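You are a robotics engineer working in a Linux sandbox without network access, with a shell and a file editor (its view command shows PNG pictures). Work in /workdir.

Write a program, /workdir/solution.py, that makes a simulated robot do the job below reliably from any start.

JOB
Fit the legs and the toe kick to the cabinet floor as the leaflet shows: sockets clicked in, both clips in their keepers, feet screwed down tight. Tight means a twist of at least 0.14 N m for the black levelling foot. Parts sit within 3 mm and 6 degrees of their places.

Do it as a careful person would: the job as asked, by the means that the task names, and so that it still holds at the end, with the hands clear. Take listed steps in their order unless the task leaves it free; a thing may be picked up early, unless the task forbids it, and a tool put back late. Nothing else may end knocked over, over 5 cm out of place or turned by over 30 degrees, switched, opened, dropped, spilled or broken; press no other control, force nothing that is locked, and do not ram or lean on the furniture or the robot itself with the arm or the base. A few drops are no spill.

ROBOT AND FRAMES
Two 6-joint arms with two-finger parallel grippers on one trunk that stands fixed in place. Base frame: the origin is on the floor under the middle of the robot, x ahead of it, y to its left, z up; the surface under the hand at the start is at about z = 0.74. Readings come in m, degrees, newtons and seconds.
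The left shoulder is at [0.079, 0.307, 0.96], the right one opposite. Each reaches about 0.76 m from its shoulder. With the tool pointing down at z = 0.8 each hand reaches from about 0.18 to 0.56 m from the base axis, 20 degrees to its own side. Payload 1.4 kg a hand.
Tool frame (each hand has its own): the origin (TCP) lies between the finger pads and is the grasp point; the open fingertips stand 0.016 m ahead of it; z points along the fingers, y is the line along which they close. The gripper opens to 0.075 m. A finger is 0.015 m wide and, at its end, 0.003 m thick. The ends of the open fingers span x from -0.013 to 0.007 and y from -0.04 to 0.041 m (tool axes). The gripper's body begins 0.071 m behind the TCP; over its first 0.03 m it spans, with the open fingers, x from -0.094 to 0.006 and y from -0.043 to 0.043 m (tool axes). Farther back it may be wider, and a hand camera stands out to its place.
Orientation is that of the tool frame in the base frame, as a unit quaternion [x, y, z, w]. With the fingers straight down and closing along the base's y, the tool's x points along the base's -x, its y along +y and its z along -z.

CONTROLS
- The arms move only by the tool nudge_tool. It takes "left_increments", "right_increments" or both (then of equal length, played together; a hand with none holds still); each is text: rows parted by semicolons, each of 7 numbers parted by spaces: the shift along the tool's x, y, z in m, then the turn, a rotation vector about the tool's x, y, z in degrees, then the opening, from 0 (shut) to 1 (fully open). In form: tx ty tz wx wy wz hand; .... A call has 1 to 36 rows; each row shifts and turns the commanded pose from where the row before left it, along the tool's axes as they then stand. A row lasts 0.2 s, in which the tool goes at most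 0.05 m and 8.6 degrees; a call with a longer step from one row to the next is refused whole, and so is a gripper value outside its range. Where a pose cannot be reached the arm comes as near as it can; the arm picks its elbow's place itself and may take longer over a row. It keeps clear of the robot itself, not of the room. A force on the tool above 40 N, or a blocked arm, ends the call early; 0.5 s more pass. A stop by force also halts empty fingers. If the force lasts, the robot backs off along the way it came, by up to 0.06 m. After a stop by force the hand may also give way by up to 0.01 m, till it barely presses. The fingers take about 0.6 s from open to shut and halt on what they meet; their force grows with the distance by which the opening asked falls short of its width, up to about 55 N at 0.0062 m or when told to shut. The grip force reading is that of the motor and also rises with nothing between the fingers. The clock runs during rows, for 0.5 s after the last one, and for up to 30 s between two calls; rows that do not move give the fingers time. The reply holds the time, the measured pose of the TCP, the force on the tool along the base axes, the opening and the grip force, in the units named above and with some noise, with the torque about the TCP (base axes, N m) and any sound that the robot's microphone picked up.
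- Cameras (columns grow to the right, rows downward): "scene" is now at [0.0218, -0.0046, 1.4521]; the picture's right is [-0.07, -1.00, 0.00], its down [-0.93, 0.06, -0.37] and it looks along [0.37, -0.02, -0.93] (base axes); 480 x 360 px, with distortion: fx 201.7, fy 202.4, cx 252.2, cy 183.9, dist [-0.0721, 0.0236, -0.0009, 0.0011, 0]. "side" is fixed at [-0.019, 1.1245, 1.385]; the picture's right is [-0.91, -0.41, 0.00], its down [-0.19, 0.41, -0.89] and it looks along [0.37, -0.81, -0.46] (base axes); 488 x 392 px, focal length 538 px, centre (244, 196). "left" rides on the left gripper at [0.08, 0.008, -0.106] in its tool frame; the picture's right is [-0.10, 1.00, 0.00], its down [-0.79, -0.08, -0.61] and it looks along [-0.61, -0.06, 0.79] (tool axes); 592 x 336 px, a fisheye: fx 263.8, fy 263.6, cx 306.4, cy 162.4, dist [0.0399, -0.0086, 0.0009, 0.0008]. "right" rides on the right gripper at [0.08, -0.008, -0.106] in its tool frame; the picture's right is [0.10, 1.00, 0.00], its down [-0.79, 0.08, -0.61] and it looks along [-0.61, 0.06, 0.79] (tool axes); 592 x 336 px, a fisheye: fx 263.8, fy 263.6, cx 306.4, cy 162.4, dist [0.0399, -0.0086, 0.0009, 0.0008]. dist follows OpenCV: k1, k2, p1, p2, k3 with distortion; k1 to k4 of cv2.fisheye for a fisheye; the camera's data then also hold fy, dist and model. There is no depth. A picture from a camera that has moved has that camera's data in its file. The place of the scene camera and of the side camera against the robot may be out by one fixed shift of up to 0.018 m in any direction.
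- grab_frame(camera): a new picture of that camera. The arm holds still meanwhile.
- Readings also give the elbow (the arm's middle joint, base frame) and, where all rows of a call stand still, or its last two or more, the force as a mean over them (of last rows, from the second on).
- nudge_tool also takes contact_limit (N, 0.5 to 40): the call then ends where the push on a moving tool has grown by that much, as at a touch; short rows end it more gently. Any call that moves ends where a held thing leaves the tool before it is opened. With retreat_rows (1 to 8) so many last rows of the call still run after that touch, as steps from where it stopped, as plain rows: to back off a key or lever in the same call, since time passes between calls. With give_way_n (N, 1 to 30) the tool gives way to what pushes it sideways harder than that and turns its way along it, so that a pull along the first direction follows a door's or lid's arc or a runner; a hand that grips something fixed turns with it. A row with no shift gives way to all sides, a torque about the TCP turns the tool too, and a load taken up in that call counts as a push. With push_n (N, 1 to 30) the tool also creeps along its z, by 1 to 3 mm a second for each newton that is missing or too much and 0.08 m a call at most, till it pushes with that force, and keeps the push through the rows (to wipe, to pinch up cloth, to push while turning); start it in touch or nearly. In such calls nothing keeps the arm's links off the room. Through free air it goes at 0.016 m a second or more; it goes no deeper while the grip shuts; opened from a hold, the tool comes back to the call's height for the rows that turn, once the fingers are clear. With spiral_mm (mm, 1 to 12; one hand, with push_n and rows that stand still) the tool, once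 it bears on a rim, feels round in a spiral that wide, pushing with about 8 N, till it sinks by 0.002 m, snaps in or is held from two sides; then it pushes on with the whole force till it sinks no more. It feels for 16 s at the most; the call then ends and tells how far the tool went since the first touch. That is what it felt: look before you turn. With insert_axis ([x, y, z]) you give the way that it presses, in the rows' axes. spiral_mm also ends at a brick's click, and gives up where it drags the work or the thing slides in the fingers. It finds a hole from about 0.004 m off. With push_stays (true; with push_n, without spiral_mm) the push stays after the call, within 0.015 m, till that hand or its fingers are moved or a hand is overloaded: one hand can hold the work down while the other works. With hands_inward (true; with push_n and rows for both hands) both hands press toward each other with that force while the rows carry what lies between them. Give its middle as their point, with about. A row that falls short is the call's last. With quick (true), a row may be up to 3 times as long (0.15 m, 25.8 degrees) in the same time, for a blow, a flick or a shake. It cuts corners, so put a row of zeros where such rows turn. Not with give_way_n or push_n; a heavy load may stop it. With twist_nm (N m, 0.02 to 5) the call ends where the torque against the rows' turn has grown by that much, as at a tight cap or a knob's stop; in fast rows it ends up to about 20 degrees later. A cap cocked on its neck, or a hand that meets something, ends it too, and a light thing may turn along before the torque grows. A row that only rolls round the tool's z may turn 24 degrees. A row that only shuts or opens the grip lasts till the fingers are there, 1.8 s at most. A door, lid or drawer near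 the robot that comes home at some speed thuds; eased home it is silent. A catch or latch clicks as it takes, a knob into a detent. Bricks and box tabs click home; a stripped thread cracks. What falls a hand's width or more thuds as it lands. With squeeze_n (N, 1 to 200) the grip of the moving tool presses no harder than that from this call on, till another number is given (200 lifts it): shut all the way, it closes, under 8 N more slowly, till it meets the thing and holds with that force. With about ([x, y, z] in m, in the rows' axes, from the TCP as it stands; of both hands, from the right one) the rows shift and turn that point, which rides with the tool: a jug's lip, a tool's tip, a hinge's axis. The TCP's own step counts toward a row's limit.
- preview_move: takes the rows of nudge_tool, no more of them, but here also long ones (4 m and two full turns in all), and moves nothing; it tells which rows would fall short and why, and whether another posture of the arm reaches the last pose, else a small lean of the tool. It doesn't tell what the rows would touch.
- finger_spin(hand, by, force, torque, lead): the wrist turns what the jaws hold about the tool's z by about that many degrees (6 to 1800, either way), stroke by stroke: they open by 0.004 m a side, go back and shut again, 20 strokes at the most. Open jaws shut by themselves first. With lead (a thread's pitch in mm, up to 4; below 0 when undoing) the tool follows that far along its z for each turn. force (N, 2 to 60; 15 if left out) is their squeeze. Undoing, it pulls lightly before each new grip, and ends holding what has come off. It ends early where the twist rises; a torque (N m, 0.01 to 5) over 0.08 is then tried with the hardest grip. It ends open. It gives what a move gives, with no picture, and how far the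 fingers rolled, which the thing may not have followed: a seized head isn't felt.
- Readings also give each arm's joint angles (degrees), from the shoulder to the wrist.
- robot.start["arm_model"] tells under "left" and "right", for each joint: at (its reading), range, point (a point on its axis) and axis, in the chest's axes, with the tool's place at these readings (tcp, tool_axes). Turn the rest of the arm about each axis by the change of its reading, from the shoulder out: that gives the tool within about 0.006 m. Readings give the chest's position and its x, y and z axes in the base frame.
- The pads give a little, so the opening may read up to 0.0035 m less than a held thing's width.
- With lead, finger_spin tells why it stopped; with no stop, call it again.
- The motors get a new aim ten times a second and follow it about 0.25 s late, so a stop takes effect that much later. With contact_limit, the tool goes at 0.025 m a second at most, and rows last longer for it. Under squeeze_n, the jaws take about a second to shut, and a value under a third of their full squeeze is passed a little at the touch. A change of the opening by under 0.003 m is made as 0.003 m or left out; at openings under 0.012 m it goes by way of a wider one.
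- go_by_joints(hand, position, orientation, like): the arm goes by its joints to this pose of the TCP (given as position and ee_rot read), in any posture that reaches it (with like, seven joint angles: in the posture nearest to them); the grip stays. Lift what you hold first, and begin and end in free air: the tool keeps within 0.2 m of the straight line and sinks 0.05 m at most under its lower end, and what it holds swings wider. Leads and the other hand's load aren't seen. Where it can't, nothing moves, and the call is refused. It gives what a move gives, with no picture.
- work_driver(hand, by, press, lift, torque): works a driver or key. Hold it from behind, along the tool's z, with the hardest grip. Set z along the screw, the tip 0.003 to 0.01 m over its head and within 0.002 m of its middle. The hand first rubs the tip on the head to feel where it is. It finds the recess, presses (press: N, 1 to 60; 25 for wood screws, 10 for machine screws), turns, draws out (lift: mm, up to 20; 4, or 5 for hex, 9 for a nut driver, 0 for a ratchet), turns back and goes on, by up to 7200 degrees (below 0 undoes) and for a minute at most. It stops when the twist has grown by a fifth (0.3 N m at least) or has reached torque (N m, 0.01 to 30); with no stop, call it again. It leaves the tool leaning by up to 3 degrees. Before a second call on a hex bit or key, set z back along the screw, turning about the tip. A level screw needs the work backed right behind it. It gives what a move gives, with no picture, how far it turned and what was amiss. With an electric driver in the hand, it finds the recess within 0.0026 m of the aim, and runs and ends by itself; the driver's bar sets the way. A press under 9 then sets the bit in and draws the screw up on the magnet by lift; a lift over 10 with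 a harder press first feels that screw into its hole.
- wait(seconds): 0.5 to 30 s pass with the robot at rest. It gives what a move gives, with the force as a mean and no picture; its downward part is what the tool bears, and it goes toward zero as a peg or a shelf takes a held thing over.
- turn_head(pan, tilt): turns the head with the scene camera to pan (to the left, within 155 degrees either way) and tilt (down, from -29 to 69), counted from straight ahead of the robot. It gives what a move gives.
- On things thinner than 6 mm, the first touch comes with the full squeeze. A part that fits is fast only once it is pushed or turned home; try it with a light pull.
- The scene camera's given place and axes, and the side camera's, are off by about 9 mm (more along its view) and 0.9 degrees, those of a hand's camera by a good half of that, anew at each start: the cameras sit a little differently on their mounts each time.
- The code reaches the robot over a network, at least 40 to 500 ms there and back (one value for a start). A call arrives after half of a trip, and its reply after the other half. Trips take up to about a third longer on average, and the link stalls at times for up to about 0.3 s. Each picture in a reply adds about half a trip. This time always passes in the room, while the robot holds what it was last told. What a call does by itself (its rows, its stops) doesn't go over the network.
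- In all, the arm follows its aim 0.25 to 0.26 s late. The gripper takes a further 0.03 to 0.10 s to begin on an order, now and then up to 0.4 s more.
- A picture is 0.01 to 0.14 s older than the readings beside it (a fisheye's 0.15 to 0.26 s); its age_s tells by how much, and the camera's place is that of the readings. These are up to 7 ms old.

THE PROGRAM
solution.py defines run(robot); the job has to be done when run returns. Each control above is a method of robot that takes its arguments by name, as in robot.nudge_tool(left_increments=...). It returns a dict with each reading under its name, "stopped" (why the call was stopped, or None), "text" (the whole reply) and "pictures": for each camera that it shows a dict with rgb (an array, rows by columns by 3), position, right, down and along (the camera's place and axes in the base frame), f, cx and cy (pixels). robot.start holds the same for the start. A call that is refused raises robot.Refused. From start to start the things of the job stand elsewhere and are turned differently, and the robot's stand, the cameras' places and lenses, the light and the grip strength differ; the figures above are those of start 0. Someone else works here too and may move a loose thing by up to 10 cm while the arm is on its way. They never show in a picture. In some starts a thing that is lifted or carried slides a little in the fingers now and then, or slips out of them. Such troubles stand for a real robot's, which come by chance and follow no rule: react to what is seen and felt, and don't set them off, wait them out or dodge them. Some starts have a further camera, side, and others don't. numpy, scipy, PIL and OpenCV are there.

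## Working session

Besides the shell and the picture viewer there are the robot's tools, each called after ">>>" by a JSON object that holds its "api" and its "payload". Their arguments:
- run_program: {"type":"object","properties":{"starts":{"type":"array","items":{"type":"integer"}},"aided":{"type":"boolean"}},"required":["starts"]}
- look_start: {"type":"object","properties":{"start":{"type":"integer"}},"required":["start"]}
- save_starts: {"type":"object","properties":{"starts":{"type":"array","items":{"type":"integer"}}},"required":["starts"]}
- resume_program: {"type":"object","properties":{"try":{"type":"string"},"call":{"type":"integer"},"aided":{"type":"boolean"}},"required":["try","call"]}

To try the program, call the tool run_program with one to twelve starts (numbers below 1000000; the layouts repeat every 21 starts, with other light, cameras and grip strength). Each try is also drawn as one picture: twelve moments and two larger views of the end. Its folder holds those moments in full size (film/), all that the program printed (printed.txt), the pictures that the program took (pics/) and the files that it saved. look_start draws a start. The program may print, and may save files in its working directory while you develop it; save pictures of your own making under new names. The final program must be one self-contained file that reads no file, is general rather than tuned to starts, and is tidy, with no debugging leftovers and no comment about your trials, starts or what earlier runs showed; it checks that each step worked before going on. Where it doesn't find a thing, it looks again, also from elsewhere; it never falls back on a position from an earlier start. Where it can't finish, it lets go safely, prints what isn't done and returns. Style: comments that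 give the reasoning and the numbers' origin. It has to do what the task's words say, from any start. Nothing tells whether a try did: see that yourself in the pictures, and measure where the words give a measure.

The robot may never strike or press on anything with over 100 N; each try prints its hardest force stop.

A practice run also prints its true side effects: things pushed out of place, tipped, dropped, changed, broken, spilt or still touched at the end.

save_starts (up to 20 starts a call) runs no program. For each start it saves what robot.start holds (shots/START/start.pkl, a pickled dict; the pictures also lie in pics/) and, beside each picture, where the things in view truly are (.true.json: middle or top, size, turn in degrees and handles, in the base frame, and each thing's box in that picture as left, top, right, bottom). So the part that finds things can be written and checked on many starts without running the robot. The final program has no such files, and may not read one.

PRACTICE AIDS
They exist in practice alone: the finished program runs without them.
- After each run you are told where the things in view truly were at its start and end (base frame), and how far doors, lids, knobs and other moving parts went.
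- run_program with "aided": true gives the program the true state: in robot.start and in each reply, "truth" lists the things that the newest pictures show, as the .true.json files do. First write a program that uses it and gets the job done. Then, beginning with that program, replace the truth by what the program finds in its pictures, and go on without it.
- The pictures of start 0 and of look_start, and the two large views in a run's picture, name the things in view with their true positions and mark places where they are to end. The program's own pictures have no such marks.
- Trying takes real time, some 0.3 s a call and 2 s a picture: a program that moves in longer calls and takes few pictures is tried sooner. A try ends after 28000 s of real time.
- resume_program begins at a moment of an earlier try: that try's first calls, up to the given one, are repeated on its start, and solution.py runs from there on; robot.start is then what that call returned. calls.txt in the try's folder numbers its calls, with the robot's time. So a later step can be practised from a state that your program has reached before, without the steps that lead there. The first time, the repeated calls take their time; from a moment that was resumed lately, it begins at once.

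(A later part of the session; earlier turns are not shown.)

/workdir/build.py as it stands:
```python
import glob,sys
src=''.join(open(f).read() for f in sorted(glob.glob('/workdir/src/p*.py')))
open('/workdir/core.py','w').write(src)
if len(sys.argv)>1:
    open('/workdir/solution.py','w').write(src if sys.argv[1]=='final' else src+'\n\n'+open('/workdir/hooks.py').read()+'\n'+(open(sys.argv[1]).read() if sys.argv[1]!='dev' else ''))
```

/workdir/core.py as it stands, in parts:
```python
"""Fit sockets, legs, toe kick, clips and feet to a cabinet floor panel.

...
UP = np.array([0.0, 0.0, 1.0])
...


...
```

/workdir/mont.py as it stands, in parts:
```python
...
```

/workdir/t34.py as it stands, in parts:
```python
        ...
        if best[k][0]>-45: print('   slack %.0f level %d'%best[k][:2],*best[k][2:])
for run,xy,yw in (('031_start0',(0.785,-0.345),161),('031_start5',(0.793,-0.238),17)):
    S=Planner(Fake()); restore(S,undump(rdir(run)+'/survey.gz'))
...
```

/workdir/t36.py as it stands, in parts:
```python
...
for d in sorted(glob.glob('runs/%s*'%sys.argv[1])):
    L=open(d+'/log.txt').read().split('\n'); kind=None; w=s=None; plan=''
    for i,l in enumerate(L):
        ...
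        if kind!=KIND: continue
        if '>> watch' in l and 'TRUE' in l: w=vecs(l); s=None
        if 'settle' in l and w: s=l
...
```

```bash
cd /workdir; python3 build.py; cat > t37.py <<'E'
# depth bias of held parts against truth, for several ROUNDED values
from rv import *
import re,pickle
log=lambda *a:None
kindname=sys.argv[1]; vals=[float(a) for a in sys.argv[2].split(',')]; out=[]
C={'socket':(0,0,5.5),'leg':(0,0,39),'foot':(0,0,15.5),'clip':(0,-11,10),'toe kick':(0,4,42.5)}
for d in sorted(glob.glob('runs/0[123]*')):
    if not (d[5:8]=='031' or (kindname in('clip','foot') and d[5:8]>='019' and d[5:8]<='030')): continue
    if d.endswith('031_start0'): continue
    kind=None; pics=[]; 
    for l in open(d+'/log.txt'):
        if '== STEP' in l: kind=l.split()[3]; n=0
        if '>> watch' in l and 'TRUE' in l and (kind==kindname or kind is None):
            n=n+1 if kind else 1
            if n<=2: pics.append(int(l.split('watch')[1].split()[0]))
    for p in pics:
        try: S,v=replay(d[5:],p)
        except Exception as e: continue
        t=S.arms[v.name].load
        if t is None or t.kind.name!=kindname: continue
        ROUNDED=0.35
        if not S.see_panel(v): continue
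        P=[u for u in Dev.truth if 'panel' in u['name']][0]; u=min(Dev.truth,key=lambda u:norm(u['centre']-t.middle))
        F=shift(np.add(P['centre'],[0,0,.009]))@rot(2,np.clip((yaw(S.panel)-P['yaw']+180)%360-180,-.5,.5)+P['yaw'])
        true=carry(S.panel@inverse(F),u['centre']); X0=t.X.copy(); row=[]
        for ROUNDED in vals:
            t.X=X0.copy(); t.cov=np.zeros((6,6))
            if not S.see(v,t,spread_in(spread((2,1,2),(1.5,3,2)),shift(-PAD)@t.X)): break
            e=(carry(t.pose,mm(*C[kindname]))-true); ray=unit(true-v.pose[:3,3]); side=unit(np.cross(ray,UP)); 
            row.append([e@ray*1000,e@side*1000,e@np.cross(side,ray)*1000,Dev.last.quality,tilt(t.pose),u['tilt']])
        else: out.append((d[5:],p,np.array(row)))
for d in sorted({o[0] for o in out}):
    R=np.array([o[2] for o in out if o[0]==d]); print(d,len(R),'depth',R[:,:,0].mean(0),'sd',R[:,:,0].std(0),'side %.1f up %.1f'%(R[:,0,1].mean(),R[:,0,2].mean()),'q',(R[:,:,3].mean(0)*100).round())
R=np.array([o[2] for o in out]); np.set_printoptions(precision=2); print(R.mean(0)); print(R.std(0))
E
python3 t37.py socket 0.35,0.7,1.0 & python3 t37.py leg 0.35,0.7 > tmp/leg.txt; wait; cat tmp/leg.txt
```

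```text
   0   learn panel_in q0.87 s0.85 n208 [-0.9  0.1 -1.9] [ 0.2 -0.2  0.2] off [-0.8 -0.2  0.5 -0.4  2.8 -3.2] panel err [-0.9  0.  -0.3] -0.2
   0   see True q0.65 s0.64 n195 c0.86 [ 0.3 -1.   0.9] [ 0.6 -0.4  0.8] socket [ 1  1 -1] y1 t2/1 d0.15
   0   see True q0.65 s0.64 n195 c0.86 [ 0.3 -1.   0.9] [ 0.6 -0.4  0.8] socket [ 1  1 -1] y1 t2/1 d0.15
   1   see True q0.65 s0.64 n195 c0.86 [ 0.3 -1.   0.9] [ 0.6 -0.4  0.8] socket [ 1  1 -1] y1 t2/1 d0.15
   1   learn panel_in q0.92 s0.91 n180 [-1.3  0.8  0.1] [0.2 0.  0.1] off [-0.8 -0.2  0.7 -0.5  2.8 -3.2] panel err [-0.8  0.1 -0.4] -0.2
   1   see True q0.63 s0.63 n188 c0.84 [ 0.4 -1.5  1.2] [-1.4  0.2 -0.8] socket [-1  1  0] y-1 t1/1 d0.14
   1   see True q0.63 s0.63 n188 c0.84 [ 0.4 -1.5  1.2] [-1.4  0.2 -0.8] socket [-1  1  0] y-1 t1/1 d0.14
   1   see True q0.63 s0.63 n188 c0.84 [ 0.4 -1.5  1.2] [-1.4  0.2 -0.8] socket [-1  1  0] y-1 t1/1 d0.14
   1   learn panel_in q0.89 s0.88 n214 [-0.2  0.7 -0.5] [ 0.1  0.  -0. ] off [-0.6 -0.1  0.5 -0.5  2.7 -3. ] panel err [-0.8  0.  -0.3] -0.2
   1   see True q0.65 s0.65 n202 c0.87 [ 0.4 -0.4  0.5] [ 1.1 -0.3  0.1] socket [ 1  1 -1] y0 t1/0 d0.15
   2   see True q0.65 s0.65 n202 c0.87 [ 0.4 -0.4  0.5] [ 1.1 -0.3  0.1] socket [ 1  1 -1] y0 t1/0 d0.15
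   2   see True q0.65 s0.65 n202 c0.87 [ 0.4 -0.4  0.5] [ 1.1 -0.3  0.1] socket [ 1  1 -1] y0 t1/0 d0.15
   2   learn panel_in q0.92 s0.91 n197 [-0.3  1.   0.8] [ 0.3 -0.   0.1] off [-0.7  0.1  0.6 -0.5  2.8 -3.1] panel err [-0.8  0.  -0.4] -0.2
   2   see True q0.64 s0.64 n198 c0.85 [ 0.6 -0.6  0.8] [-0.4  0.1 -0.1] socket [0 1 0] y-0 t0/2 d0.15
   2   see True q0.64 s0.64 n198 c0.85 [ 0.6 -0.6  0.8] [-0.4  0.1 -0.1] socket [0 1 0] y-0 t0/2 d0.15
   2   see True q0.64 s0.64 n198 c0.85 [ 0.6 -0.6  0.8] [-0.4  0.1 -0.1] socket [0 1 0] y-0 t0/2 d0.15
   2   learn panel_in q0.82 s0.81 n351 [ 0.3 -0.5 -1.8] [-0.3  0.1 -0.1] off [ 0.2  0.6  0.3 -1.3 -0.5 -1.3] panel err [-1.1  0.7 -0.3] 0.0
   3   see True q0.71 s0.71 n221 c0.93 [ 0.2  2.  -0. ] [ 0.5 -0.  -0.3] socket [-1  1  0] y0 t1/1 d0.16
   3   see True q0.71 s0.71 n221 c0.93 [ 0.2  2.  -0. ] [ 0.5 -0.  -0.3] socket [-1  1  0] y0 t1/1 d0.16
   3   see True q0.71 s0.71 n221 c0.93 [ 0.2  2.  -0. ] [ 0.5 -0.  -0.3] socket [-1  1  0] y0 t1/1 d0.16
   3   learn panel_in q0.78 s0.77 n187 [-0.4  1.3 -1.6] [0.2 0.1 0.1] off [ 0.   0.8  0.2  1.1 -0.2  0.1] panel err [-1.2  0.7 -0.3] 0.0
   3   see True q0.65 s0.64 n194 c0.85 [ 0.3 -0.8  0.2] [-0.8 -0.2 -0.4] socket [ 0  0 -1] y-0 t1/1 d0.15
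   3   see True q0.65 s0.64 n194 c0.85 [ 0.3 -0.8  0.2] [-0.8 -0.2 -0.4] socket [ 0  0 -1] y-0 t1/1 d0.15
   4   see True q0.65 s0.64 n194 c0.85 [ 0.3 -0.8  0.2] [-0.8 -0.2 -0.4] socket [ 0  0 -1] y-0 t1/1 d0.15
   4   learn panel_in q0.92 s0.92 n382 [0.7 0.8 0.3] [-0.  -0.2 -0. ] off [ 0.3  0.8  0.3 -1.3 -0.3 -1.4] panel err [-0.2  0.7 -0.3] 0.0
   4   see True q0.80 s0.79 n223 c0.90 [2.1 0.7 1.1] [-0.5 -0.2 -0.1] socket [ 0  0 -2] y-0 t1/1 d0.16
   4   see True q0.80 s0.79 n223 c0.90 [2.1 0.7 1.1] [-0.5 -0.2 -0.1] socket [ 0  0 -2] y-0 t1/1 d0.16
   4   see True q0.80 s0.79 n223 c0.90 [2.1 0.7 1.1] [-0.5 -0.2 -0.1] socket [ 0  0 -2] y-0 t1/1 d0.16
   4   learn panel_in q0.91 s0.90 n307 [-0.5  0.5  1.1] [0. 0. 0.] off [ 0.2  0.9  0.3 -1.4 -0.4 -1.4] panel err [-0.2  0.7 -0.3] 0.0
   4   see True q0.82 s0.82 n231 c0.90 [0.1 0.3 0.2] [-0.   0.2  0. ] socket [-1  0 -1] y-0 t0/1 d0.16
   4   see True q0.82 s0.82 n231 c0.90 [0.1 0.3 0.2] [-0.   0.2  0. ] socket [-1  0 -1] y-0 t0/1 d0.16
   5   see True q0.82 s0.82 n231 c0.90 [0.1 0.3 0.2] [-0.   0.2  0. ] socket [-1  0 -1] y-0 t0/1 d0.16
   5   learn panel_in q0.89 s0.88 n269 [-1.9 -1.6 -0.1] [-0.4  0.4  0.1] off [ 0.1  0.9  0.3 -1.3 -0.7 -1.1] panel err [-0.2  0.7 -0.3] 0.0
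   5   see True q0.56 s0.56 n146 c0.83 [-1.3 -0.1 -0.5] [-0.7  1.9 -0.9] socket [ 0  1 -1] y-1 t3/2 d0.14
   6   see True q0.56 s0.56 n146 c0.83 [-1.3 -0.1 -0.5] [-0.7  1.9 -0.9] socket [ 0  1 -1] y-1 t3/2 d0.14
   6   see True q0.56 s0.56 n146 c0.83 [-1.3 -0.1 -0.5] [-0.7  1.9 -0.9] socket [ 0  1 -1] y-1 t3/2 d0.14
   6   learn panel_in q0.85 s0.84 n285 [-0.6  0.6  1.7] [ 0.1  0.2 -0. ] off [ 0.1  1.1  0.3 -1.3 -0.6 -1.2] panel err [-0.2  0.8 -0.3] 0.0
   7   see True q0.56 s0.56 n153 c0.76 [-0.2 -0.1 -0. ] [0.3 0.1 0.5] socket [1 0 0] y-1 t1/1 d0.14
   7   see True q0.56 s0.56 n153 c0.76 [-0.2 -0.1 -0. ] [0.3 0.1 0.5] socket [1 0 0] y-1 t1/1 d0.14
   8   see True q0.56 s0.56 n153 c0.76 [-0.2 -0.1 -0. ] [0.3 0.1 0.5] socket [1 0 0] y-1 t1/1 d0.14
   8   learn panel_in q0.81 s0.80 n230 [0.  0.1 0.3] [ 0.1  0.1 -0.2] off [ 0.1  1.   0.2 -1.3 -0.3 -1.1] panel err [-0.2  0.8 -0.3] 0.0
   8   see True q0.64 s0.64 n184 c0.88 [-0.2 -0.4 -1.5] [ 1.2  0.2 -0.3] socket [ 2  1 -1] y-0 t2/2 d0.15
   8   see True q0.64 s0.64 n184 c0.88 [-0.2 -0.4 -1.5] [ 1.2  0.2 -0.3] socket [ 2  1 -1] y-0 t2/2 d0.15
   8   see True q0.64 s0.64 n184 c0.88 [-0.2 -0.4 -1.5] [ 1.2  0.2 -0.3] socket [ 2  1 -1] y-0 t2/2 d0.15
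   9   learn panel_in q0.82 s0.79 n265 [-1.2 -0.8 -0.4] [ 0.2 -0.   0.1] off [ 0.   1.   0.2 -1.3 -0.4 -1.1] panel err [-0.2  0.8 -0.3] 0.0
   9   see True q0.61 s0.61 n171 c0.87 [ 0.2 -0.3  0. ] [ 0.  -0.1  0.1] socket [1 1 0] y-0 t0/1 d0.15
   9   see True q0.61 s0.61 n171 c0.87 [ 0.2 -0.3  0. ] [ 0.  -0.1  0.1] socket [1 1 0] y-0 t0/1 d0.15
  10   see True q0.61 s0.61 n171 c0.87 [ 0.2 -0.3  0. ] [ 0.  -0.1  0.1] socket [1 1 0] y-0 t0/1 d0.15
  10   learn panel_in q0.83 s0.81 n595 [ 2.3 -0.1  2.2] [-0.  -0.7 -0.2] off [ 0.2  0.8  0.5  1.6 -1.6  0.3] panel err [-0.1 -0.2 -0.1] 0.1
  10   see True q0.72 s0.68 n194 c0.89 [ 5.1  1.  -5.6] [ 0.8 -0.5  0. ] socket [-1 -1  0] y-0 t2/1 d0.16
  10   see True q0.72 s0.68 n194 c0.89 [ 5.1  1.  -5.6] [ 0.8 -0.5  0. ] socket [-1 -1  0] y-0 t2/1 d0.16
  10   see True q0.72 s0.68 n194 c0.89 [ 5.1  1.  -5.6] [ 0.8 -0.5  0. ] socket [-1 -1  0] y-0 t2/1 d0.16
  10   learn panel_in q0.77 s0.76 n531 [ 0.8 -0.5 -1. ] [-0.1 -0.  -0. ] off [ 0.3  0.7  0.6  1.6 -1.7  0.3] panel err [-0.1 -0.2 -0.1] 0.1
  11   see True q0.70 s0.70 n189 c0.88 [ 0.2 -0.1  0.1] [-0.1 -0.3  0. ] socket [ 0 -1  0] y0 t0/1 d0.16
  11   see True q0.70 s0.70 n189 c0.88 [ 0.2 -0.1  0.1] [-0.1 -0.3  0. ] socket [ 0 -1  0] y0 t0/1 d0.16
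  11   see True q0.70 s0.70 n189 c0.88 [ 0.2 -0.1  0.1] [-0.1 -0.3  0. ] socket [ 0 -1  0] y0 t0/1 d0.16
  11   learn panel_in q0.94 s0.94 n144 [-0.4  1.5  0.2] [ 0.2 -0.  -0.1] off [ 0.4  0.2  0.3 -0.1 -0.8  1.9] panel err [-0.1 -0.2 -0.1] 0.1
  11   see True q0.69 s0.69 n208 c0.87 [ 0.2 -0.2  1.1] [ 0.1  0.2 -0.2] socket [ 2 -1 -3] y-0 t1/1 d0.15
  11   see True q0.69 s0.69 n208 c0.87 [ 0.2 -0.2  1.1] [ 0.1  0.2 -0.2] socket [ 2 -1 -3] y-0 t1/1 d0.15
  11   see True q0.69 s0.69 n208 c0.87 [ 0.2 -0.2  1.1] [ 0.1  0.2 -0.2] socket [ 2 -1 -3] y-0 t1/1 d0.15
  11   learn panel_in q0.94 s0.92 n153 [-1.   1.3 -0.4] [ 0.2 -0.  -0.3] off [ 0.4  0.2  0.3 -0.1 -0.8  2.1] panel err [-0.1 -0.2 -0.2] 0.1
  12   see True q0.70 s0.70 n215 c0.87 [ 0.3 -0.   0.1] [ 0.  -0.1  0.2] socket [ 2 -1 -3] y-0 t0/1 d0.15
  12   see True q0.70 s0.70 n215 c0.87 [ 0.3 -0.   0.1] [ 0.  -0.1  0.2] socket [ 2 -1 -3] y-0 t0/1 d0.15
  12   see True q0.70 s0.70 n215 c0.87 [ 0.3 -0.   0.1] [ 0.  -0.1  0.2] socket [ 2 -1 -3] y-0 t0/1 d0.15
  12   learn panel_in q0.92 s0.91 n397 [-0.   0.5 -0.8] [-0.   0.1 -0. ] off [-0.5  0.5  0.3  3.6  2.1 -2.3] panel err [ 0.2  0.  -0.2] 0.1
  12   see True q0.65 s0.65 n187 c0.90 [-0.5  0.1  0.3] [-0.9  0.3  0. ] socket [ 2  0 -1] y-0 t2/1 d0.16
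  12   see True q0.65 s0.65 n187 c0.90 [-0.5  0.1  0.3] [-0.9  0.3  0. ] socket [ 2  0 -1] y-0 t2/1 d0.16
  12   see True q0.65 s0.65 n187 c0.90 [-0.5  0.1  0.3] [-0.9  0.3  0. ] socket [ 2  0 -1] y-0 t2/1 d0.16
  12   learn panel_in q0.92 s0.91 n421 [-0.1 -0.3 -0.3] [-0.1  0.1 -0. ] off [-0.5  0.5  0.4  3.6  2.1 -2.3] panel err [ 0.2  0.  -0.2] 0.1
  13   see True q0.68 s0.68 n206 c0.88 [ 0.1 -0.2 -0.7] [ 0.5 -0.1 -0. ] socket [ 2  1 -1] y-0 t1/1 d0.16
  13   see True q0.68 s0.68 n206 c0.88 [ 0.1 -0.2 -0.7] [ 0.5 -0.1 -0. ] socket [ 2  1 -1] y-0 t1/1 d0.16
  13   see True q0.68 s0.68 n206 c0.88 [ 0.1 -0.2 -0.7] [ 0.5 -0.1 -0. ] socket [ 2  1 -1] y-0 t1/1 d0.16
  13   learn panel_in q0.95 s0.94 n394 [0.1 0.6 0.2] [ 0.1 -0.  -0.2] off [-0.2  0.4  0.1  0.3  1.2  1.7] panel err [ 0.2 -0.  -0.2] 0.1
  13   see True q0.68 s0.68 n204 c0.89 [ 0.2 -0.8 -1.1] [-0.4 -0.2 -0.3] socket [ 1  0 -1] y-0 t0/0 d0.16
  13   see True q0.68 s0.68 n204 c0.89 [ 0.2 -0.8 -1.1] [-0.4 -0.2 -0.3] socket [ 1  0 -1] y-0 t0/0 d0.16
  13   see True q0.68 s0.68 n204 c0.89 [ 0.2 -0.8 -1.1] [-0.4 -0.2 -0.3] socket [ 1  0 -1] y-0 t0/0 d0.16
  13   learn panel_in q0.91 s0.90 n370 [-0.4  0.8 -0.4] [ 0.1  0.  -0.2] off [-0.2  0.3  0.1  0.4  1.1  1.7] panel err [ 0.2 -0.  -0.2] 0.1
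  14   see True q0.70 s0.70 n211 c0.89 [-0.2  0.4  0. ] [ 0.3 -0.1  0.2] socket [ 1 -1  0] y0 t0/0 d0.16
  14   see True q0.70 s0.70 n211 c0.89 [-0.2  0.4  0. ] [ 0.3 -0.1  0.2] socket [ 1 -1  0] y0 t0/0 d0.16
  14   see True q0.70 s0.70 n211 c0.89 [-0.2  0.4  0. ] [ 0.3 -0.1  0.2] socket [ 1 -1  0] y0 t0/0 d0.16
  14   learn panel_in q0.91 s0.91 n468 [0.2 1.2 0.5] [-0.  -0.1 -0. ] off [ 0.4  0.3  0.   0.7 -1.7 -1.1] panel err [-3.1 -1.  -0.1] -0.1
  14   see True q0.82 s0.80 n270 c0.88 [ 2.1 -1.7  0.1] [ 1.6 -0.   0.4] socket [-3  0  0] y-0 t2/2 d0.15
  14   see True q0.82 s0.80 n270 c0.88 [ 2.1 -1.7  0.1] [ 1.6 -0.   0.4] socket [-3  0  0] y-0 t2/2 d0.15
  14   see True q0.82 s0.80 n270 c0.88 [ 2.1 -1.7  0.1] [ 1.6 -0.   0.4] socket [-3  0  0] y-0 t2/2 d0.15
  15   learn panel_in q0.80 s0.79 n195 [ 0.1  1.6 -1. ] [ 0.3  0.1 -0.1] off [-0.4  0.3 -0.  -3.4  1.7  0.2] panel err [-3.1 -1.  -0.1] -0.1
  15   see True q0.68 s0.67 n220 c0.86 [ 0.7 -1.5  1.3] [ 0.4 -0.4 -0.4] socket [-2 -2  0] y-0 t0/1 d0.15
  15   see True q0.68 s0.67 n220 c0.86 [ 0.7 -1.5  1.3] [ 0.4 -0.4 -0.4] socket [-2 -2  0] y-0 t0/1 d0.15
  15   see True q0.68 s0.67 n220 c0.86 [ 0.7 -1.5  1.3] [ 0.4 -0.4 -0.4] socket [-2 -2  0] y-0 t0/1 d0.15
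  15   learn panel_in q0.89 s0.89 n161 [-0.1  0.4  0.4] [ 0.1  0.  -0.2] off [ 0.4  0.4  0.1  0.6 -1.7 -1. ] panel err [-3.1 -1.  -0.2] -0.2
  15   see True q0.70 s0.69 n229 c0.86 [-0.   1.5  1.7] [ 1.5 -0.3  0.3] socket [-2 -1 -1] y-0 t2/1 d0.15
  15   see True q0.70 s0.69 n229 c0.86 [-0.   1.5  1.7] [ 1.5 -0.3  0.3] socket [-2 -1 -1] y-0 t2/1 d0.15
  15   see True q0.70 s0.69 n229 c0.86 [-0.   1.5  1.7] [ 1.5 -0.3  0.3] socket [-2 -1 -1] y-0 t2/1 d0.15
  16   learn panel_in q0.96 s0.94 n155 [-1.2  0.  -0.3] [0.1 0.  0.1] off [ 0.3  0.3  0.2  0.7 -1.7 -1. ] panel err [-3.1 -1.  -0.2] -0.1
  16   see True q0.70 s0.70 n229 c0.85 [ 0.4 -0.8 -0.4] [0.2 0.  0. ] socket [-3 -1  0] y-0 t1/1 d0.15
  16   see True q0.70 s0.70 n229 c0.85 [ 0.4 -0.8 -0.4] [0.2 0.  0. ] socket [-3 -1  0] y-0 t1/1 d0.15
  16   see True q0.70 s0.70 n229 c0.85 [ 0.4 -0.8 -0.4] [0.2 0.  0. ] socket [-3 -1  0] y-0 t1/1 d0.15
  16   learn panel_in q0.81 s0.81 n371 [-0.7 -0.8 -0.5] [-0.   0.  -0.1] off [ 0.3  0.3  0.1  0.6 -1.8 -0.9] panel err [-3.1 -1.  -0.2] -0.1
  16   see True q0.68 s0.67 n217 c0.89 [ 0.  -1.2  3.5] [ 1.3  0.  -0.1] socket [-2 -1  0] y-0 t2/1 d0.15
  16   see True q0.68 s0.67 n217 c0.89 [ 0.  -1.2  3.5] [ 1.3  0.  -0.1] socket [-2 -1  0] y-0 t2/1 d0.15
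  17   see True q0.68 s0.67 n217 c0.89 [ 0.  -1.2  3.5] [ 1.3  0.  -0.1] socket [-2 -1  0] y-0 t2/1 d0.15
  17   learn panel_in q0.66 s0.66 n241 [ 0.8  0.3 -0.2] [ 0.  -0.1 -0.1] off [-0.4  0.5  0.1 -3.8  1.9  0.2] panel err [-3.  -1.  -0.2] -0.1
  17   see True q0.69 s0.69 n222 c0.89 [ 0.7 -0.6 -0.8] [ 0.2 -0.3 -0. ] socket [-1 -1  0] y-0 t1/1 d0.15
  17   see True q0.69 s0.69 n222 c0.89 [ 0.7 -0.6 -0.8] [ 0.2 -0.3 -0. ] socket [-1 -1  0] y-0 t1/1 d0.15
  17   see True q0.69 s0.69 n222 c0.89 [ 0.7 -0.6 -0.8] [ 0.2 -0.3 -0. ] socket [-1 -1  0] y-0 t1/1 d0.15
  18   learn panel_in q0.53 s0.53 n72 [-0.9 -1.2  0.2] [-0.1  0.2  0.2] off [ 0.3  0.3  0.1  0.5 -1.7 -1. ] panel err [-3.  -1.  -0.2] -0.1
  18   see True q0.62 s0.61 n209 c0.87 [-0.5  2.  -0.4] [ 2.7 -0.1  1.6] socket [-3 -2  1] y2 t3/3 d0.14
  19   see True q0.62 s0.61 n209 c0.87 [-0.5  2.  -0.4] [ 2.7 -0.1  1.6] socket [-3 -2  1] y2 t3/3 d0.14
  19   see True q0.62 s0.61 n209 c0.87 [-0.5  2.  -0.4] [ 2.7 -0.1  1.6] socket [-3 -2  1] y2 t3/3 d0.14
  19   learn panel_in q0.94 s0.93 n306 [-0.7 -1.4 -0.3] [-0.2  0.1  0.1] off [ 0.3  0.3  0.1  0.5 -1.8 -1. ] panel err [-3.  -1.  -0.2] -0.1
  19   see True q0.72 s0.72 n229 c0.90 [ 0.3  1.1 -1.9] [ 0.5 -0.3  0. ] socket [-3  0  0] y-1 t1/1 d0.15
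  19   see True q0.72 s0.72 n229 c0.90 [ 0.3  1.1 -1.9] [ 0.5 -0.3  0. ] socket [-3  0  0] y-1 t1/1 d0.15
  20   see True q0.72 s0.72 n229 c0.90 [ 0.3  1.1 -1.9] [ 0.5 -0.3  0. ] socket [-3  0  0] y-1 t1/1 d0.15
  20   learn panel_in q0.92 s0.89 n373 [ 1.6 -0.8  1.6] [-0.5  0.1 -0.1] off [ 0.1  0.7  0.2 -0.9 -0.5 -0.6] panel err [-4.9 -0.   0. ] -0.1
  20   see True q0.77 s0.77 n219 c0.91 [-1.3  0.7 -0.8] [-0.5  0.3 -0.4] socket [-4 -1 -1] y-1 t1/1 d0.16
  20   see True q0.77 s0.77 n219 c0.91 [-1.3  0.7 -0.8] [-0.5  0.3 -0.4] socket [-4 -1 -1] y-1 t1/1 d0.16
  20   see True q0.77 s0.77 n219 c0.91 [-1.3  0.7 -0.8] [-0.5  0.3 -0.4] socket [-4 -1 -1] y-1 t1/1 d0.16
  20   learn panel_in q0.91 s0.90 n328 [ 0.2 -0.  -0.1] [-0.2  0.2 -0.1] off [ 0.1  0.8  0.2 -0.9 -0.5 -0.6] panel err [-4.9 -0.   0. ] -0.1
  20   see True q0.78 s0.78 n239 c0.91 [ 0.6  1.1 -0.8] [ 0.3 -0.2  0.3] socket [-4 -1 -1] y0 t1/0 d0.16
  20   see True q0.78 s0.78 n239 c0.91 [ 0.6  1.1 -0.8] [ 0.3 -0.2  0.3] socket [-4 -1 -1] y0 t1/0 d0.16
  21   see True q0.78 s0.78 n239 c0.91 [ 0.6  1.1 -0.8] [ 0.3 -0.2  0.3] socket [-4 -1 -1] y0 t1/0 d0.16
  21   learn panel_in q0.93 s0.93 n165 [-0.8  0.9 -0.8] [ 0.2 -0.  -0. ] off [-0.3  0.7  0.   0.1  1.1 -0.4] panel err [-3.9 -0.  -0. ] -0.0
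  21   see True q0.58 s0.58 n167 c0.86 [-0.6 -0.8 -0.2] [ 0.7  0.3 -0.1] socket [-3  0 -2] y-0 t1/0 d0.16
  21   see True q0.58 s0.58 n167 c0.86 [-0.6 -0.8 -0.2] [ 0.7  0.3 -0.1] socket [-3  0 -2] y-0 t1/0 d0.16
  22   see True q0.58 s0.58 n167 c0.86 [-0.6 -0.8 -0.2] [ 0.7  0.3 -0.1] socket [-3  0 -2] y-0 t1/0 d0.16
  22   learn panel_in q0.94 s0.93 n155 [-0.5  1.4  0.7] [0.3 0.  0. ] off [-0.3  0.8  0.2  0.1  1.1 -0.4] panel err [-3.9 -0.  -0.1] -0.0
  22   see True q0.66 s0.65 n188 c0.85 [-0.  -0.3 -0.1] [-0.   0.1  0.4] socket [-3  0 -1] y-1 t0/0 d0.16
  22   see True q0.66 s0.65 n188 c0.85 [-0.  -0.3 -0.1] [-0.   0.1  0.4] socket [-3  0 -1] y-1 t0/0 d0.16
  22   see True q0.66 s0.65 n188 c0.85 [-0.  -0.3 -0.1] [-0.   0.1  0.4] socket [-3  0 -1] y-1 t0/0 d0.16
  22   learn panel_in q0.76 s0.76 n175 [-0.7 -0.6 -0.9] [-0.3  0.2 -0.1] off [-0.1  0.9  0.1 -0.1  0.9 -0.3] panel err [-4.   0.1 -0. ] 0.0
  23   see True q0.61 s0.60 n162 c0.90 [-1.  -1.9  1.2] [-1.4 -0.2  0.2] socket [-1  0 -1] y0 t2/1 d0.16
  23   see True q0.61 s0.60 n162 c0.90 [-1.  -1.9  1.2] [-1.4 -0.2  0.2] socket [-1  0 -1] y0 t2/1 d0.16
  24   see True q0.61 s0.60 n162 c0.90 [-1.  -1.9  1.2] [-1.4 -0.2  0.2] socket [-1  0 -1] y0 t2/1 d0.16
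< truncated lines 133-287 >
... -1] y0 t0/1 d0.18
   1   see True q0.68 s0.68 n82 c0.84 [ 0.8 -0.1  1.6] [ 0.2 -0.3  0.3] leg [ 0  0 -1] y0 t0/1 d0.18
   1   learn panel_in q0.95 s0.95 n132 [-0.6  0.8  1.2] [ 0.1  0.1 -0. ] off [ 0.2  1.1  0.3 -1.3 -0.3 -1.2] panel err [-0.2  0.8 -0.3] 0.0
   1   see True q0.62 s0.62 n75 c0.79 [-0.8 -0.3  1.3] [-0.6  0.5  1.9] leg [ 1  1 -1] y-1 t2/2 d0.18
   1   see True q0.62 s0.62 n75 c0.79 [-0.8 -0.3  1.3] [-0.6  0.5  1.9] leg [ 1  1 -1] y-1 t2/2 d0.18
   1   learn panel_in q0.95 s0.95 n142 [0.3 0.5 0. ] [-0.   0.  -0.2] off [ 0.2  1.1  0.3 -1.4 -0.3 -1.1] panel err [-0.2  0.8 -0.3] 0.0
   1   see True q0.64 s0.64 n77 c0.78 [ 0.4 -0.4 -0.2] [ 0.1 -0.1  0.1] leg [ 0  0 -2] y-0 t0/0 d0.18
   1   see True q0.64 s0.64 n77 c0.78 [ 0.4 -0.4 -0.2] [ 0.1 -0.1  0.1] leg [ 0  0 -2] y-0 t0/0 d0.18
   2   learn panel_in q0.77 s0.76 n353 [-0.2 -2.4 -1.5] [-0.2 -0.1  0.2] off [ 0.1  1.1  0.1 -1.5 -0.3 -1.4] panel err [-0.2  0.8 -0.3] 0.0
   2   see True q0.75 s0.74 n88 c0.80 [ 1.1 -0.3  2.1] [-0.2 -0.2 -0.1] leg [ 1  1 -1] y-1 t0/0 d0.19
   2   see True q0.75 s0.74 n88 c0.80 [ 1.1 -0.3  2.1] [-0.2 -0.2 -0.1] leg [ 1  1 -1] y-1 t0/0 d0.19
   2   learn panel_in q0.80 s0.79 n400 [ 0.5 -1.3 -0.6] [-0.1  0.1 -0. ] off [0.1 0.8 0.2 0.9 0.  0.1] panel err [-0.2  0.8 -0.3] 0.0
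   2   see True q0.61 s0.61 n70 c0.82 [ 0.3 -0.8  0.8] [-0.6 -0.6  0.5] leg [0 0 0] y-1 t1/1 d0.18
   2   see True q0.61 s0.61 n70 c0.82 [ 0.3 -0.8  0.8] [-0.6 -0.6  0.5] leg [0 0 0] y-1 t1/1 d0.18
   2   learn panel_in q0.94 s0.94 n207 [ 1.  -0.  -0.7] [-0.  -0.1  0. ] off [-0.   0.9  0.2  1.1  0.1  0. ] panel err [-0.2  0.8 -0.3] 0.0
   3   see True q0.63 s0.63 n77 c0.74 [0.2 0.7 0.6] [ 0.7 -0.6 -0.3] leg [ 1  1 -1] y-1 t1/1 d0.18
   3   see True q0.63 s0.63 n77 c0.74 [0.2 0.7 0.6] [ 0.7 -0.6 -0.3] leg [ 1  1 -1] y-1 t1/1 d0.18
   3   learn panel_in q0.94 s0.92 n227 [ 1.2 -0.9  0.3] [-0.  -0.1 -0.1] off [0.1 0.9 0.2 1.  0.2 0.1] panel err [-0.2  0.8 -0.3] 0.0
   3   see True q0.67 s0.67 n82 c0.72 [ 0.3 -0.3  0.2] [-0.1 -0.2 -0.3] leg [ 0  0 -1] y-0 t0/1 d0.18
   3   see True q0.67 s0.67 n82 c0.72 [ 0.3 -0.3  0.2] [-0.1 -0.2 -0.3] leg [ 0  0 -1] y-0 t0/1 d0.18
   3   learn panel_in q0.97 s0.96 n159 [-0.3  1.6  0.3] [0.3 0.1 0. ] off [-0.4  0.6  0.2 -3.8  1.7  0.2] panel err [-3.  -1.  -0.3] -0.1
   3   see True q0.64 s0.64 n80 c0.86 [0.6 0.8 1.2] [-0.8 -0.1  0.7] leg [-2 -1  0] y-1 t0/1 d0.17
   3   see True q0.64 s0.64 n80 c0.86 [0.6 0.8 1.2] [-0.8 -0.1  0.7] leg [-2 -1  0] y-1 t0/1 d0.17
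   3   learn panel_in q0.97 s0.96 n157 [ 0.5 -0.4 -0.1] [-0.  -0.  -0.1] off [-0.4  0.6  0.2 -3.8  1.8  0.2] panel err [-3.  -1.  -0.3] -0.1
   4   see True q0.69 s0.69 n83 c0.85 [-0.1 -0.1 -0. ] [-0.2  0.2  0.1] leg [-3 -1 -1] y-1 t0/0 d0.17
   4   see True q0.69 s0.69 n83 c0.85 [-0.1 -0.1 -0. ] [-0.2  0.2  0.1] leg [-3 -1 -1] y-1 t0/0 d0.17
   4   learn panel_in q0.95 s0.94 n242 [-1.1  1.8  2.4] [0.3 0.2 0.2] off [ 0.3  0.5  0.2  0.8 -1.6 -1.1] panel err [-3.  -1.  -0.2] -0.1
   4   see True q0.81 s0.79 n97 c0.80 [-3.2  0.1  1.8] [ 0.1  0.1 -0.8] leg [-3 -1 -2] y0 t1/1 d0.19
   4   see True q0.81 s0.79 n97 c0.80 [-3.2  0.1  1.8] [ 0.1  0.1 -0.8] leg [-3 -1 -2] y0 t1/1 d0.19
   4   learn panel_in q0.95 s0.93 n223 [0.5 1.5 1.5] [ 0.2 -0.1 -0.1] off [ 0.4  0.6  0.2  0.7 -1.4 -1.1] panel err [-3.  -1.  -0.2] -0.1
   4   see True q0.81 s0.81 n96 c0.79 [ 0.2 -0.   0.3] [-0.  -0.  -0.4] leg [-3 -1 -3] y-1 t0/0 d0.18
   4   see True q0.81 s0.81 n96 c0.79 [ 0.2 -0.   0.3] [-0.  -0.  -0.4] leg [-3 -1 -3] y-1 t0/0 d0.18
   4   learn panel_in q0.94 s0.94 n190 [-0.6 -0.2 -0.1] [-0.   0.2 -0.2] off [ 0.4  0.5  0.   0.7 -1.6 -0.9] panel err [-3.  -1.  -0.2] -0.1
   5   see True q0.66 s0.65 n82 c0.82 [ 0.1 -1.9  2.1] [-1.7 -1.   0.2] leg [-3 -2  0] y-0 t2/1 d0.17
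   5   see True q0.66 s0.65 n82 c0.82 [ 0.1 -1.9  2.1] [-1.7 -1.   0.2] leg [-3 -2  0] y-0 t2/1 d0.17
   5   learn panel_in q0.94 s0.91 n201 [-1.2 -1.8 -0.6] [-0.2  0.1  0.2] off [ 0.3  0.5  0.   0.7 -1.8 -0.8] panel err [-3.1 -1.  -0.2] -0.1
   5   see True q0.63 s0.62 n76 c0.82 [-0.1  0.3 -2.8] [1.7 1.6 0.1] leg [-2  2 -2] y-0 t2/2 d0.17
   6   see True q0.63 s0.62 n76 c0.82 [-0.1  0.3 -2.8] [1.7 1.6 0.1] leg [-2  2 -2] y-0 t2/2 d0.17
   6   learn panel_in q0.70 s0.70 n93 [-0.3  1.4  0.3] [ 0.1 -0.   0.3] off [ 0.   1.   0.1 -0.8 -0.8 -0.6] panel err [-4.   0.2 -0.1] 0.0
   6   see True q0.64 s0.64 n75 c0.84 [-0.6  0.3  1.5] [-0.3 -0.3 -0.9] leg [-3  0 -1] y-1 t1/1 d0.18
   6   see True q0.64 s0.64 n75 c0.84 [-0.6  0.3  1.5] [-0.3 -0.3 -0.9] leg [-3  0 -1] y-1 t1/1 d0.18
   6   learn panel_in q0.75 s0.75 n111 [0.6 0.6 0.8] [ 0.1 -0.1 -0. ] off [ 0.1  1.1  0.2 -0.7 -0.7 -0.6] panel err [-4.   0.2 -0.1] 0.0
   6   see True q0.64 s0.64 n75 c0.84 [0.5 0.4 0.3] [ 0.1 -0.1  0.2] leg [-3  0 -1] y-1 t0/1 d0.18
   6   see True q0.64 s0.64 n75 c0.84 [0.5 0.4 0.3] [ 0.1 -0.1  0.2] leg [-3  0 -1] y-1 t0/1 d0.18
   6   learn panel_in q0.94 s0.94 n328 [0.6 0.1 0.8] [ 0.  -0.1  0.2] off [-0.2  1.1  0.4 -0.5  1.1 -0.6] panel err [-4.   0.2 -0.1] 0.0
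   6   see True q0.67 s0.66 n72 c0.78 [ 1.1  2.9 -0.3] [ 0.9 -0.6 -0.1] leg [-4  0 -3] y-17 t1/1 d0.20
   6   see True q0.67 s0.66 n72 c0.78 [ 1.1  2.9 -0.3] [ 0.9 -0.6 -0.1] leg [-4  0 -3] y-17 t1/1 d0.20
   7   learn panel_in q0.94 s0.93 n315 [ 1.4  1.2 -0.3] [ 0.1 -0.2 -0.1] off [-0.1  1.1  0.4 -0.5  1.3 -0.6] panel err [-4.   0.2 -0.1] 0.0
   7   see True q0.67 s0.67 n70 c0.78 [-0.3  0.2 -0.1] [0.  0.1 0.2] leg [-5  0 -4] y-16 t0/0 d0.20
   7   see True q0.67 s0.67 n70 c0.78 [-0.3  0.2 -0.1] [0.  0.1 0.2] leg [-5  0 -4] y-16 t0/0 d0.20
   7   learn panel_in q0.94 s0.93 n346 [2.  2.  1.1] [ 0.3 -0.2 -0. ] off [-0.1  1.2  0.3 -0.5  1.4 -0.5] panel err [-4.   0.2 -0.1] 0.0
   7   see True q0.75 s0.74 n79 c0.77 [ 0.3  1.1 -1.5] [0.3 0.4 0.3] leg [-5  0 -3] y-13 t1/1 d0.20
   7   see True q0.75 s0.74 n79 c0.77 [ 0.3  1.1 -1.5] [0.3 0.4 0.3] leg [-5  0 -3] y-13 t1/1 d0.20
   7   learn panel_in q0.94 s0.94 n308 [-0.3  0.2  0.7] [ 0.   0.1 -0.1] off [-0.1  1.3  0.3 -0.5  1.3 -0.4] panel err [-4.   0.2 -0.1] 0.0
   7   see True q0.74 s0.74 n79 c0.77 [0.6 0.2 0.9] [ 0.1 -0.3  0.4] leg [-5  0 -4] y-11 t0/1 d0.20
   7   see True q0.74 s0.74 n79 c0.77 [0.6 0.2 0.9] [ 0.1 -0.3  0.4] leg [-5  0 -4] y-11 t0/1 d0.20
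   7   learn panel_in q0.96 s0.95 n145 [ 0.6  1.2 -0.6] [ 0.1 -0.1 -0.1] off [ 0.6  0.4  0.5 -0.3 -2.1 -0.1] panel err [ 0.  -1.3 -0.4] -0.4
   8   see True q0.64 s0.63 n75 c0.81 [0.7 0.3 1.2] [-0.9 -0.1  0.9] leg [ 0 -2 -1] y-1 t1/1 d0.18
   8   see True q0.64 s0.63 n75 c0.81 [0.7 0.3 1.2] [-0.9 -0.1  0.9] leg [ 0 -2 -1] y-1 t1/1 d0.18
   8   learn panel_in q0.96 s0.94 n158 [-0.3  0.7  1.8] [0.2 0.1 0. ] off [ 0.7  0.5  0.6 -0.3 -2.2 -0.2] panel err [ 0.  -1.3 -0.4] -0.4
   8   see True q0.69 s0.69 n81 c0.80 [-0.3  0.1  0.6] [-0.   0.1 -0. ] leg [ 0 -2 -1] y-1 t1/1 d0.18
   8   see True q0.69 s0.69 n81 c0.80 [-0.3  0.1  0.6] [-0.   0.1 -0. ] leg [ 0 -2 -1] y-1 t1/1 d0.18
   8   learn panel_in q0.94 s0.94 n178 [-0.8  1.5 -0.9] [0.2 0.1 0.1] off [-0.1  0.1  0.7 -2.5 -1.1  2.5] panel err [-0.  -1.3 -0.4] -0.4
   8   see True q0.58 s0.58 n61 c0.84 [-1.4  1.  -1.4] [0.9 0.2 1.3] leg [ 1 -2 -1] y-3 t0/0 d0.19
   8   see True q0.58 s0.58 n61 c0.84 [-1.4  1.  -1.4] [0.9 0.2 1.3] leg [ 1 -2 -1] y-3 t0/0 d0.19
   9   learn panel_in q0.94 s0.94 n181 [0.5 0.3 0.8] [ 0.  -0.1 -0. ] off [-0.1  0.2  0.8 -2.5 -1.   2.5] panel err [-0.  -1.3 -0.4] -0.4
   9   see True q0.64 s0.64 n67 c0.84 [ 0.2 -0.1  0.5] [-0.1 -0.2  0.7] leg [ 1 -2 -1] y-2 t0/0 d0.19
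   9   see True q0.64 s0.64 n67 c0.84 [ 0.2 -0.1  0.5] [-0.1 -0.2  0.7] leg [ 1 -2 -1] y-2 t0/0 d0.19
   9   learn panel_in q0.95 s0.95 n372 [ 0.9 -0.2  0.2] [-0.  -0.1 -0.1] off [ 0.6  0.5  0.5 -0.5 -2.2 -0.1] panel err [-0.  -1.4 -0.4] -0.4
   9   see True q0.74 s0.73 n85 c0.82 [-0.6  2.1 -1.5] [-0.4  0.4  2. ] leg [ 0 -2 -2] y-1 t0/1 d0.19
   9   see True q0.74 s0.73 n85 c0.82 [-0.6  2.1 -1.5] [-0.4  0.4  2. ] leg [ 0 -2 -2] y-1 t0/1 d0.19
   9   learn panel_in q0.95 s0.94 n360 [1.  0.6 0.2] [ 0.  -0.1 -0.2] off [ 0.7  0.6  0.5 -0.6 -2.2 -0. ] panel err [-0.  -1.4 -0.4] -0.4
   9   see True q0.75 s0.75 n86 c0.81 [0.1 0.1 0.9] [ 0.1 -0.   0.4] leg [ 0 -2 -1] y0 t0/1 d0.19
   9   see True q0.75 s0.75 n86 c0.81 [0.1 0.1 0.9] [ 0.1 -0.   0.4] leg [ 0 -2 -1] y0 t0/1 d0.19
   9   learn panel_in q0.93 s0.93 n142 [-0.9 -0.1 -1.8] [-0.1  0.2  0.1] off [-0.1  0.2  0.6 -2.7 -1.   2.5] panel err [-0.  -1.4 -0.5] -0.4
  10   see True q0.69 s0.68 n79 c0.82 [-0.5 -1.5  3.6] [-0.1  0.7  1.4] leg [ 2 -2  0] y-0 t1/1 d0.17
  10   see True q0.69 s0.68 n79 c0.82 [-0.5 -1.5  3.6] [-0.1  0.7  1.4] leg [ 2 -2  0] y-0 t1/1 d0.17
  10   learn panel_in q0.94 s0.93 n153 [ 0.6 -0.2 -0.6] [-0.   0.  -0.1] off [-0.1  0.2  0.7 -2.8 -0.9  2.5] panel err [ 0.  -1.4 -0.5] -0.4
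  10   see True q0.67 s0.67 n77 c0.81 [-0.9  0.5  1. ] [-0.7  0.2  0.2] leg [ 0 -3  1] y-0 t1/0 d0.17
  10   see True q0.67 s0.67 n77 c0.81 [-0.9  0.5  1. ] [-0.7  0.2  0.2] leg [ 0 -3  1] y-0 t1/0 d0.17
  10   learn panel_in q0.94 s0.94 n130 [ 0.2 -0.1  0.7] [-0.   0.  -0.1] off [-0.1  0.6 -0.4 -1.5  0.8 -2.5] panel err [-3.3  1.2  0.2] -0.4
  10   see True q0.57 s0.57 n66 c0.78 [-1.6  1.5  0.4] [ 1.4  2.2 -0. ] leg [ 0  2 -3] y-0 t3/2 d0.19
  11   see True q0.57 s0.57 n66 c0.78 [-1.6  1.5  0.4] [ 1.4  2.2 -0. ] leg [ 0  2 -3] y-0 t3/2 d0.19
  11   learn panel_in q0.94 s0.94 n127 [ 0.  -0.1  0.3] [-0.1  0.  -0.1] off [-0.1  0.7 -0.4 -1.5  0.8 -2.4] panel err [-3.3  1.2  0.2] -0.4
  11   see True q0.66 s0.66 n77 c0.76 [-0.2  0.2  0.3] [-0.1  0.1 -0.1] leg [-2  1 -1] y-0 t0/1 d0.19
  11   see True q0.66 s0.66 n77 c0.76 [-0.2  0.2  0.3] [-0.1  0.1 -0.1] leg [-2  1 -1] y-0 t0/1 d0.19
  11   learn panel_in q0.75 s0.74 n104 [0.1 1.4 0.8] [ 0.2 -0.   0.1] off [ 0.5  0.7  0.  -2.2 -2.3  0.7] panel err [-3.3  1.2  0.2] -0.4
  11   see True q0.63 s0.63 n76 c0.85 [ 1.6 -0.8  1.8] [-0.2 -0.9 -0.7] leg [-1  1 -1] y-0 t1/1 d0.17
  11   see True q0.63 s0.63 n76 c0.85 [ 1.6 -0.8  1.8] [-0.2 -0.9 -0.7] leg [-1  1 -1] y-0 t1/1 d0.17
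  11   learn panel_in q0.76 s0.76 n101 [-0.4  0.6  0.1] [0.  0.  0.1] off [ 0.5  0.7  0.  -2.2 -2.3  0.7] panel err [-3.3  1.2  0.2] -0.4
  11   see True q0.67 s0.67 n81 c0.84 [0.1 0.3 0.3] [ 0.  -0.3  0.4] leg [-2  2 -1] y-0 t1/1 d0.17
  11   see True q0.67 s0.67 n81 c0.84 [0.1 0.3 0.3] [ 0.  -0.3  0.4] leg [-2  2 -1] y-0 t1/1 d0.17
  11   learn panel_in q0.82 s0.81 n310 [-1.  -1.2 -0.5] [-0.2  0.1  0.2] off [-0.2  0.6 -0.4 -1.4  0.7 -2.5] panel err [-3.3  1.2  0.2] -0.4
  12   see True q0.49 s0.48 n49 c0.83 [ 0.6  0.1 -1. ] [ 0.2  0.1 -1.3] leg [-1  2 -1] y10 t1/1 d0.19
  12   see True q0.49 s0.48 n49 c0.83 [ 0.6  0.1 -1. ] [ 0.2  0.1 -1.3] leg [-1  2 -1] y10 t1/1 d0.19
  12   learn panel_in q0.78 s0.78 n358 [-0.9 -0.2  0.1] [0.  0.1 0.2] off [-0.2  0.6 -0.4 -1.4  0.6 -2.6] panel err [-3.3  1.2  0.2] -0.4
  12   see True q0.60 s0.60 n61 c0.81 [ 0.3 -0.1 -0.2] [-0.2 -0.2 -2.6] leg [-2  2  0] y5 t0/0 d0.19
  13   see True q0.60 s0.60 n61 c0.81 [ 0.3 -0.1 -0.2] [-0.2 -0.2 -2.6] leg [-2  2  0] y5 t0/0 d0.19
  13   learn panel_in q0.90 s0.90 n396 [ 0.4 -0.  -0.1] [-0.1 -0.2 -0. ] off [ 0.5  0.7 -0.1 -2.2 -2.2  0.8] panel err [-3.3  1.2  0.2] -0.4
  13   see True q0.74 s0.74 n87 c0.81 [-0.4  0.  -0.6] [-0.4 -0.2  1.1] leg [-2  0  0] y0 t0/1 d0.18
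  13   see True q0.74 s0.74 n87 c0.81 [-0.4  0.  -0.6] [-0.4 -0.2  1.1] leg [-2  0  0] y0 t0/1 d0.18
  13   learn panel_in q0.89 s0.88 n411 [ 1.  -1.5  0.4] [-0.1 -0.2 -0.2] off [ 0.5  0.7 -0.2 -2.1 -2.1  0.9] panel err [-3.3  1.2  0.2] -0.4
  13   see True q0.75 s0.75 n89 c0.81 [0.1 0.1 0.3] [-0.  -0.1  0.1] leg [-2  1 -1] y0 t0/1 d0.18
  13   see True q0.75 s0.75 n89 c0.81 [0.1 0.1 0.3] [-0.  -0.1  0.1] leg [-2  1 -1] y0 t0/1 d0.18
  13   learn panel_in q0.78 s0.78 n118 [-0.5  1.8  0.8] [ 0.2 -0.   0.3] off [-0.2  0.6 -0.1  1.3  1.4  0.6] panel err [-2.   1.4 -0. ] 0.0
  13   see True q0.64 s0.63 n72 c0.86 [-0.1  0.9  1.2] [ 0.5 -0.1 -0.7] leg [ 0  0 -2] y1 t1/1 d0.18
  13   see True q0.64 s0.63 n72 c0.86 [-0.1  0.9  1.2] [ 0.5 -0.1 -0.7] leg [ 0  0 -2] y1 t1/1 d0.18
  14   learn panel_in q0.81 s0.81 n123 [-0.2  0.3  0.2] [0. 0. 0.] off [-0.2  0.6 -0.1  1.3  1.4  0.6] panel err [-2.   1.4 -0. ] 0.0
  14   see True q0.65 s0.65 n75 c0.84 [-0.1 -0.3  0.4] [-0.4 -0.  -0.3] leg [-1  1 -1] y0 t0/0 d0.18
  14   see True q0.65 s0.65 n75 c0.84 [-0.1 -0.3  0.4] [-0.4 -0.  -0.3] leg [-1  1 -1] y0 t0/0 d0.18
  14   learn panel_in q0.95 s0.95 n135 [ 0.2  0.  -0.4] [ 0.  -0.1  0.1] off [ 0.6  0.1  0.   0.6 -1.5 -2.3] panel err [-2.   1.4 -0. ] 0.0
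  14   see True q0.66 s0.62 n74 c0.81 [4.1 0.4 5.5] [ 0.1 -0.  -0.1] leg [ 0  1 -2] y-0 t0/0 d0.17
  14   see True q0.66 s0.62 n74 c0.81 [4.1 0.4 5.5] [ 0.1 -0.  -0.1] leg [ 0  1 -2] y-0 t0/0 d0.17
  14   learn panel_in q0.95 s0.95 n149 [-0.4 -0.2 -0.2] [ 0.  -0.   0.1] off [ 0.5  0.1  0.   0.6 -1.6 -2.3] panel err [-2.   1.4 -0. ] 0.0
  14   see True q0.68 s0.68 n77 c0.80 [-0.8 -0.  -0. ] [ 0.1  0.1 -0. ] leg [-1  2 -1] y-0 t0/1 d0.17
  14   see True q0.68 s0.68 n77 c0.80 [-0.8 -0.  -0. ] [ 0.1  0.1 -0. ] leg [-1  2 -1] y-0 t0/1 d0.17
  15   learn panel_in q0.92 s0.91 n399 [ 1.2 -0.8 -0.8] [-0.2 -0.2  0.1] off [-0.1  0.6 -0.2  1.2  1.7  0.6] panel err [-1.7  1.4 -0.1] 0.1
  15   see True q0.75 s0.74 n85 c0.81 [-0.6  0.8 -1.9] [-0.3  0.2 -2.2] leg [-1  1 -2] y1 t0/1 d0.19
  15   see True q0.75 s0.74 n85 c0.81 [-0.6  0.8 -1.9] [-0.3  0.2 -2.2] leg [-1  1 -2] y1 t0/1 d0.19
  15   learn panel_in q0.95 s0.94 n381 [ 1.2 -1.2  0.4] [-0.1 -0.1 -0.1] off [-0.1  0.6 -0.2  1.2  1.8  0.6] panel err [-1.7  1.4 -0.1] 0.1
  15   see True q0.76 s0.76 n87 c0.81 [-0.7  0.4 -0. ] [ 0.1  0.2 -0.5] leg [-2  0 -2] y-0 t0/0 d0.19
  15   see True q0.76 s0.76 n87 c0.81 [-0.7  0.4 -0. ] [ 0.1  0.2 -0.5] leg [-2  0 -2] y-0 t0/0 d0.19
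  15   learn panel_in q0.88 s0.88 n111 [ 0.9 -0.7 -1.1] [-0.1 -0.2 -0. ] off [ 0.6  0.1 -0.   0.5 -1.6 -2.3] panel err [-1.7  1.4 -0.1] 0.1
  15   see True q0.66 s0.66 n103 c0.76 [0.8 2.1 0.6] [1.4 0.1 0.5] leg [-1  0 -1] y-5 t2/1 d0.16
  15   see True q0.66 s0.66 n103 c0.76 [0.8 2.1 0.6] [1.4 0.1 0.5] leg [-1  0 -1] y-5 t2/1 d0.16
  15   learn panel_in q0.75 s0.75 n98 [-0.2  0.3 -0.4] [ 0.1 -0.1 -0. ] off [ 0.6  0.1  0.   0.4 -1.6 -2.3] panel err [-1.7  1.4 -0.1] 0.1
  16   see True q0.71 s0.70 n111 c0.69 [0.1 0.5 0. ] [0.4 0.6 3.2] leg [-1  1  0] y-2 t1/1 d0.15
  16   see True q0.71 s0.70 n111 c0.69 [0.1 0.5 0. ] [0.4 0.6 3.2] leg [-1  1  0] y-2 t1/1 d0.15
031_start10 8 depth [0.9 0.9] sd [0.3 0.3] side 0.1 up 0.0 q [66. 66.]
031_start3 6 depth [1.2 1.2] sd [1.3 1.3] side 0.1 up -0.1 q [71. 71.]
031_start4 6 depth [2.4 2.4] sd [0.9 0.9] side -0.6 up -0.8 q [68. 68.]
031_start6 8 depth [0.3 0.3] sd [0.7 0.7] side 0.5 up 0.2 q [68. 68.]
031_start7 8 depth [1.9 1.9] sd [1.1 1.1] side -0.3 up 0.4 q [64. 64.]
031_start9 8 depth [1.7 1.7] sd [0.7 0.7] side 0.1 up -0.2 q [69. 69.]
[[ 1.36  0.01 -0.06  0.67  0.71  0.82]
 [ 1.36  0.01 -0.06  0.67  0.71  0.82]]
[[1.1  0.67 0.62 0.06 0.63 0.57]
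 [1.1  0.67 0.62 0.06 0.63 0.57]]
```

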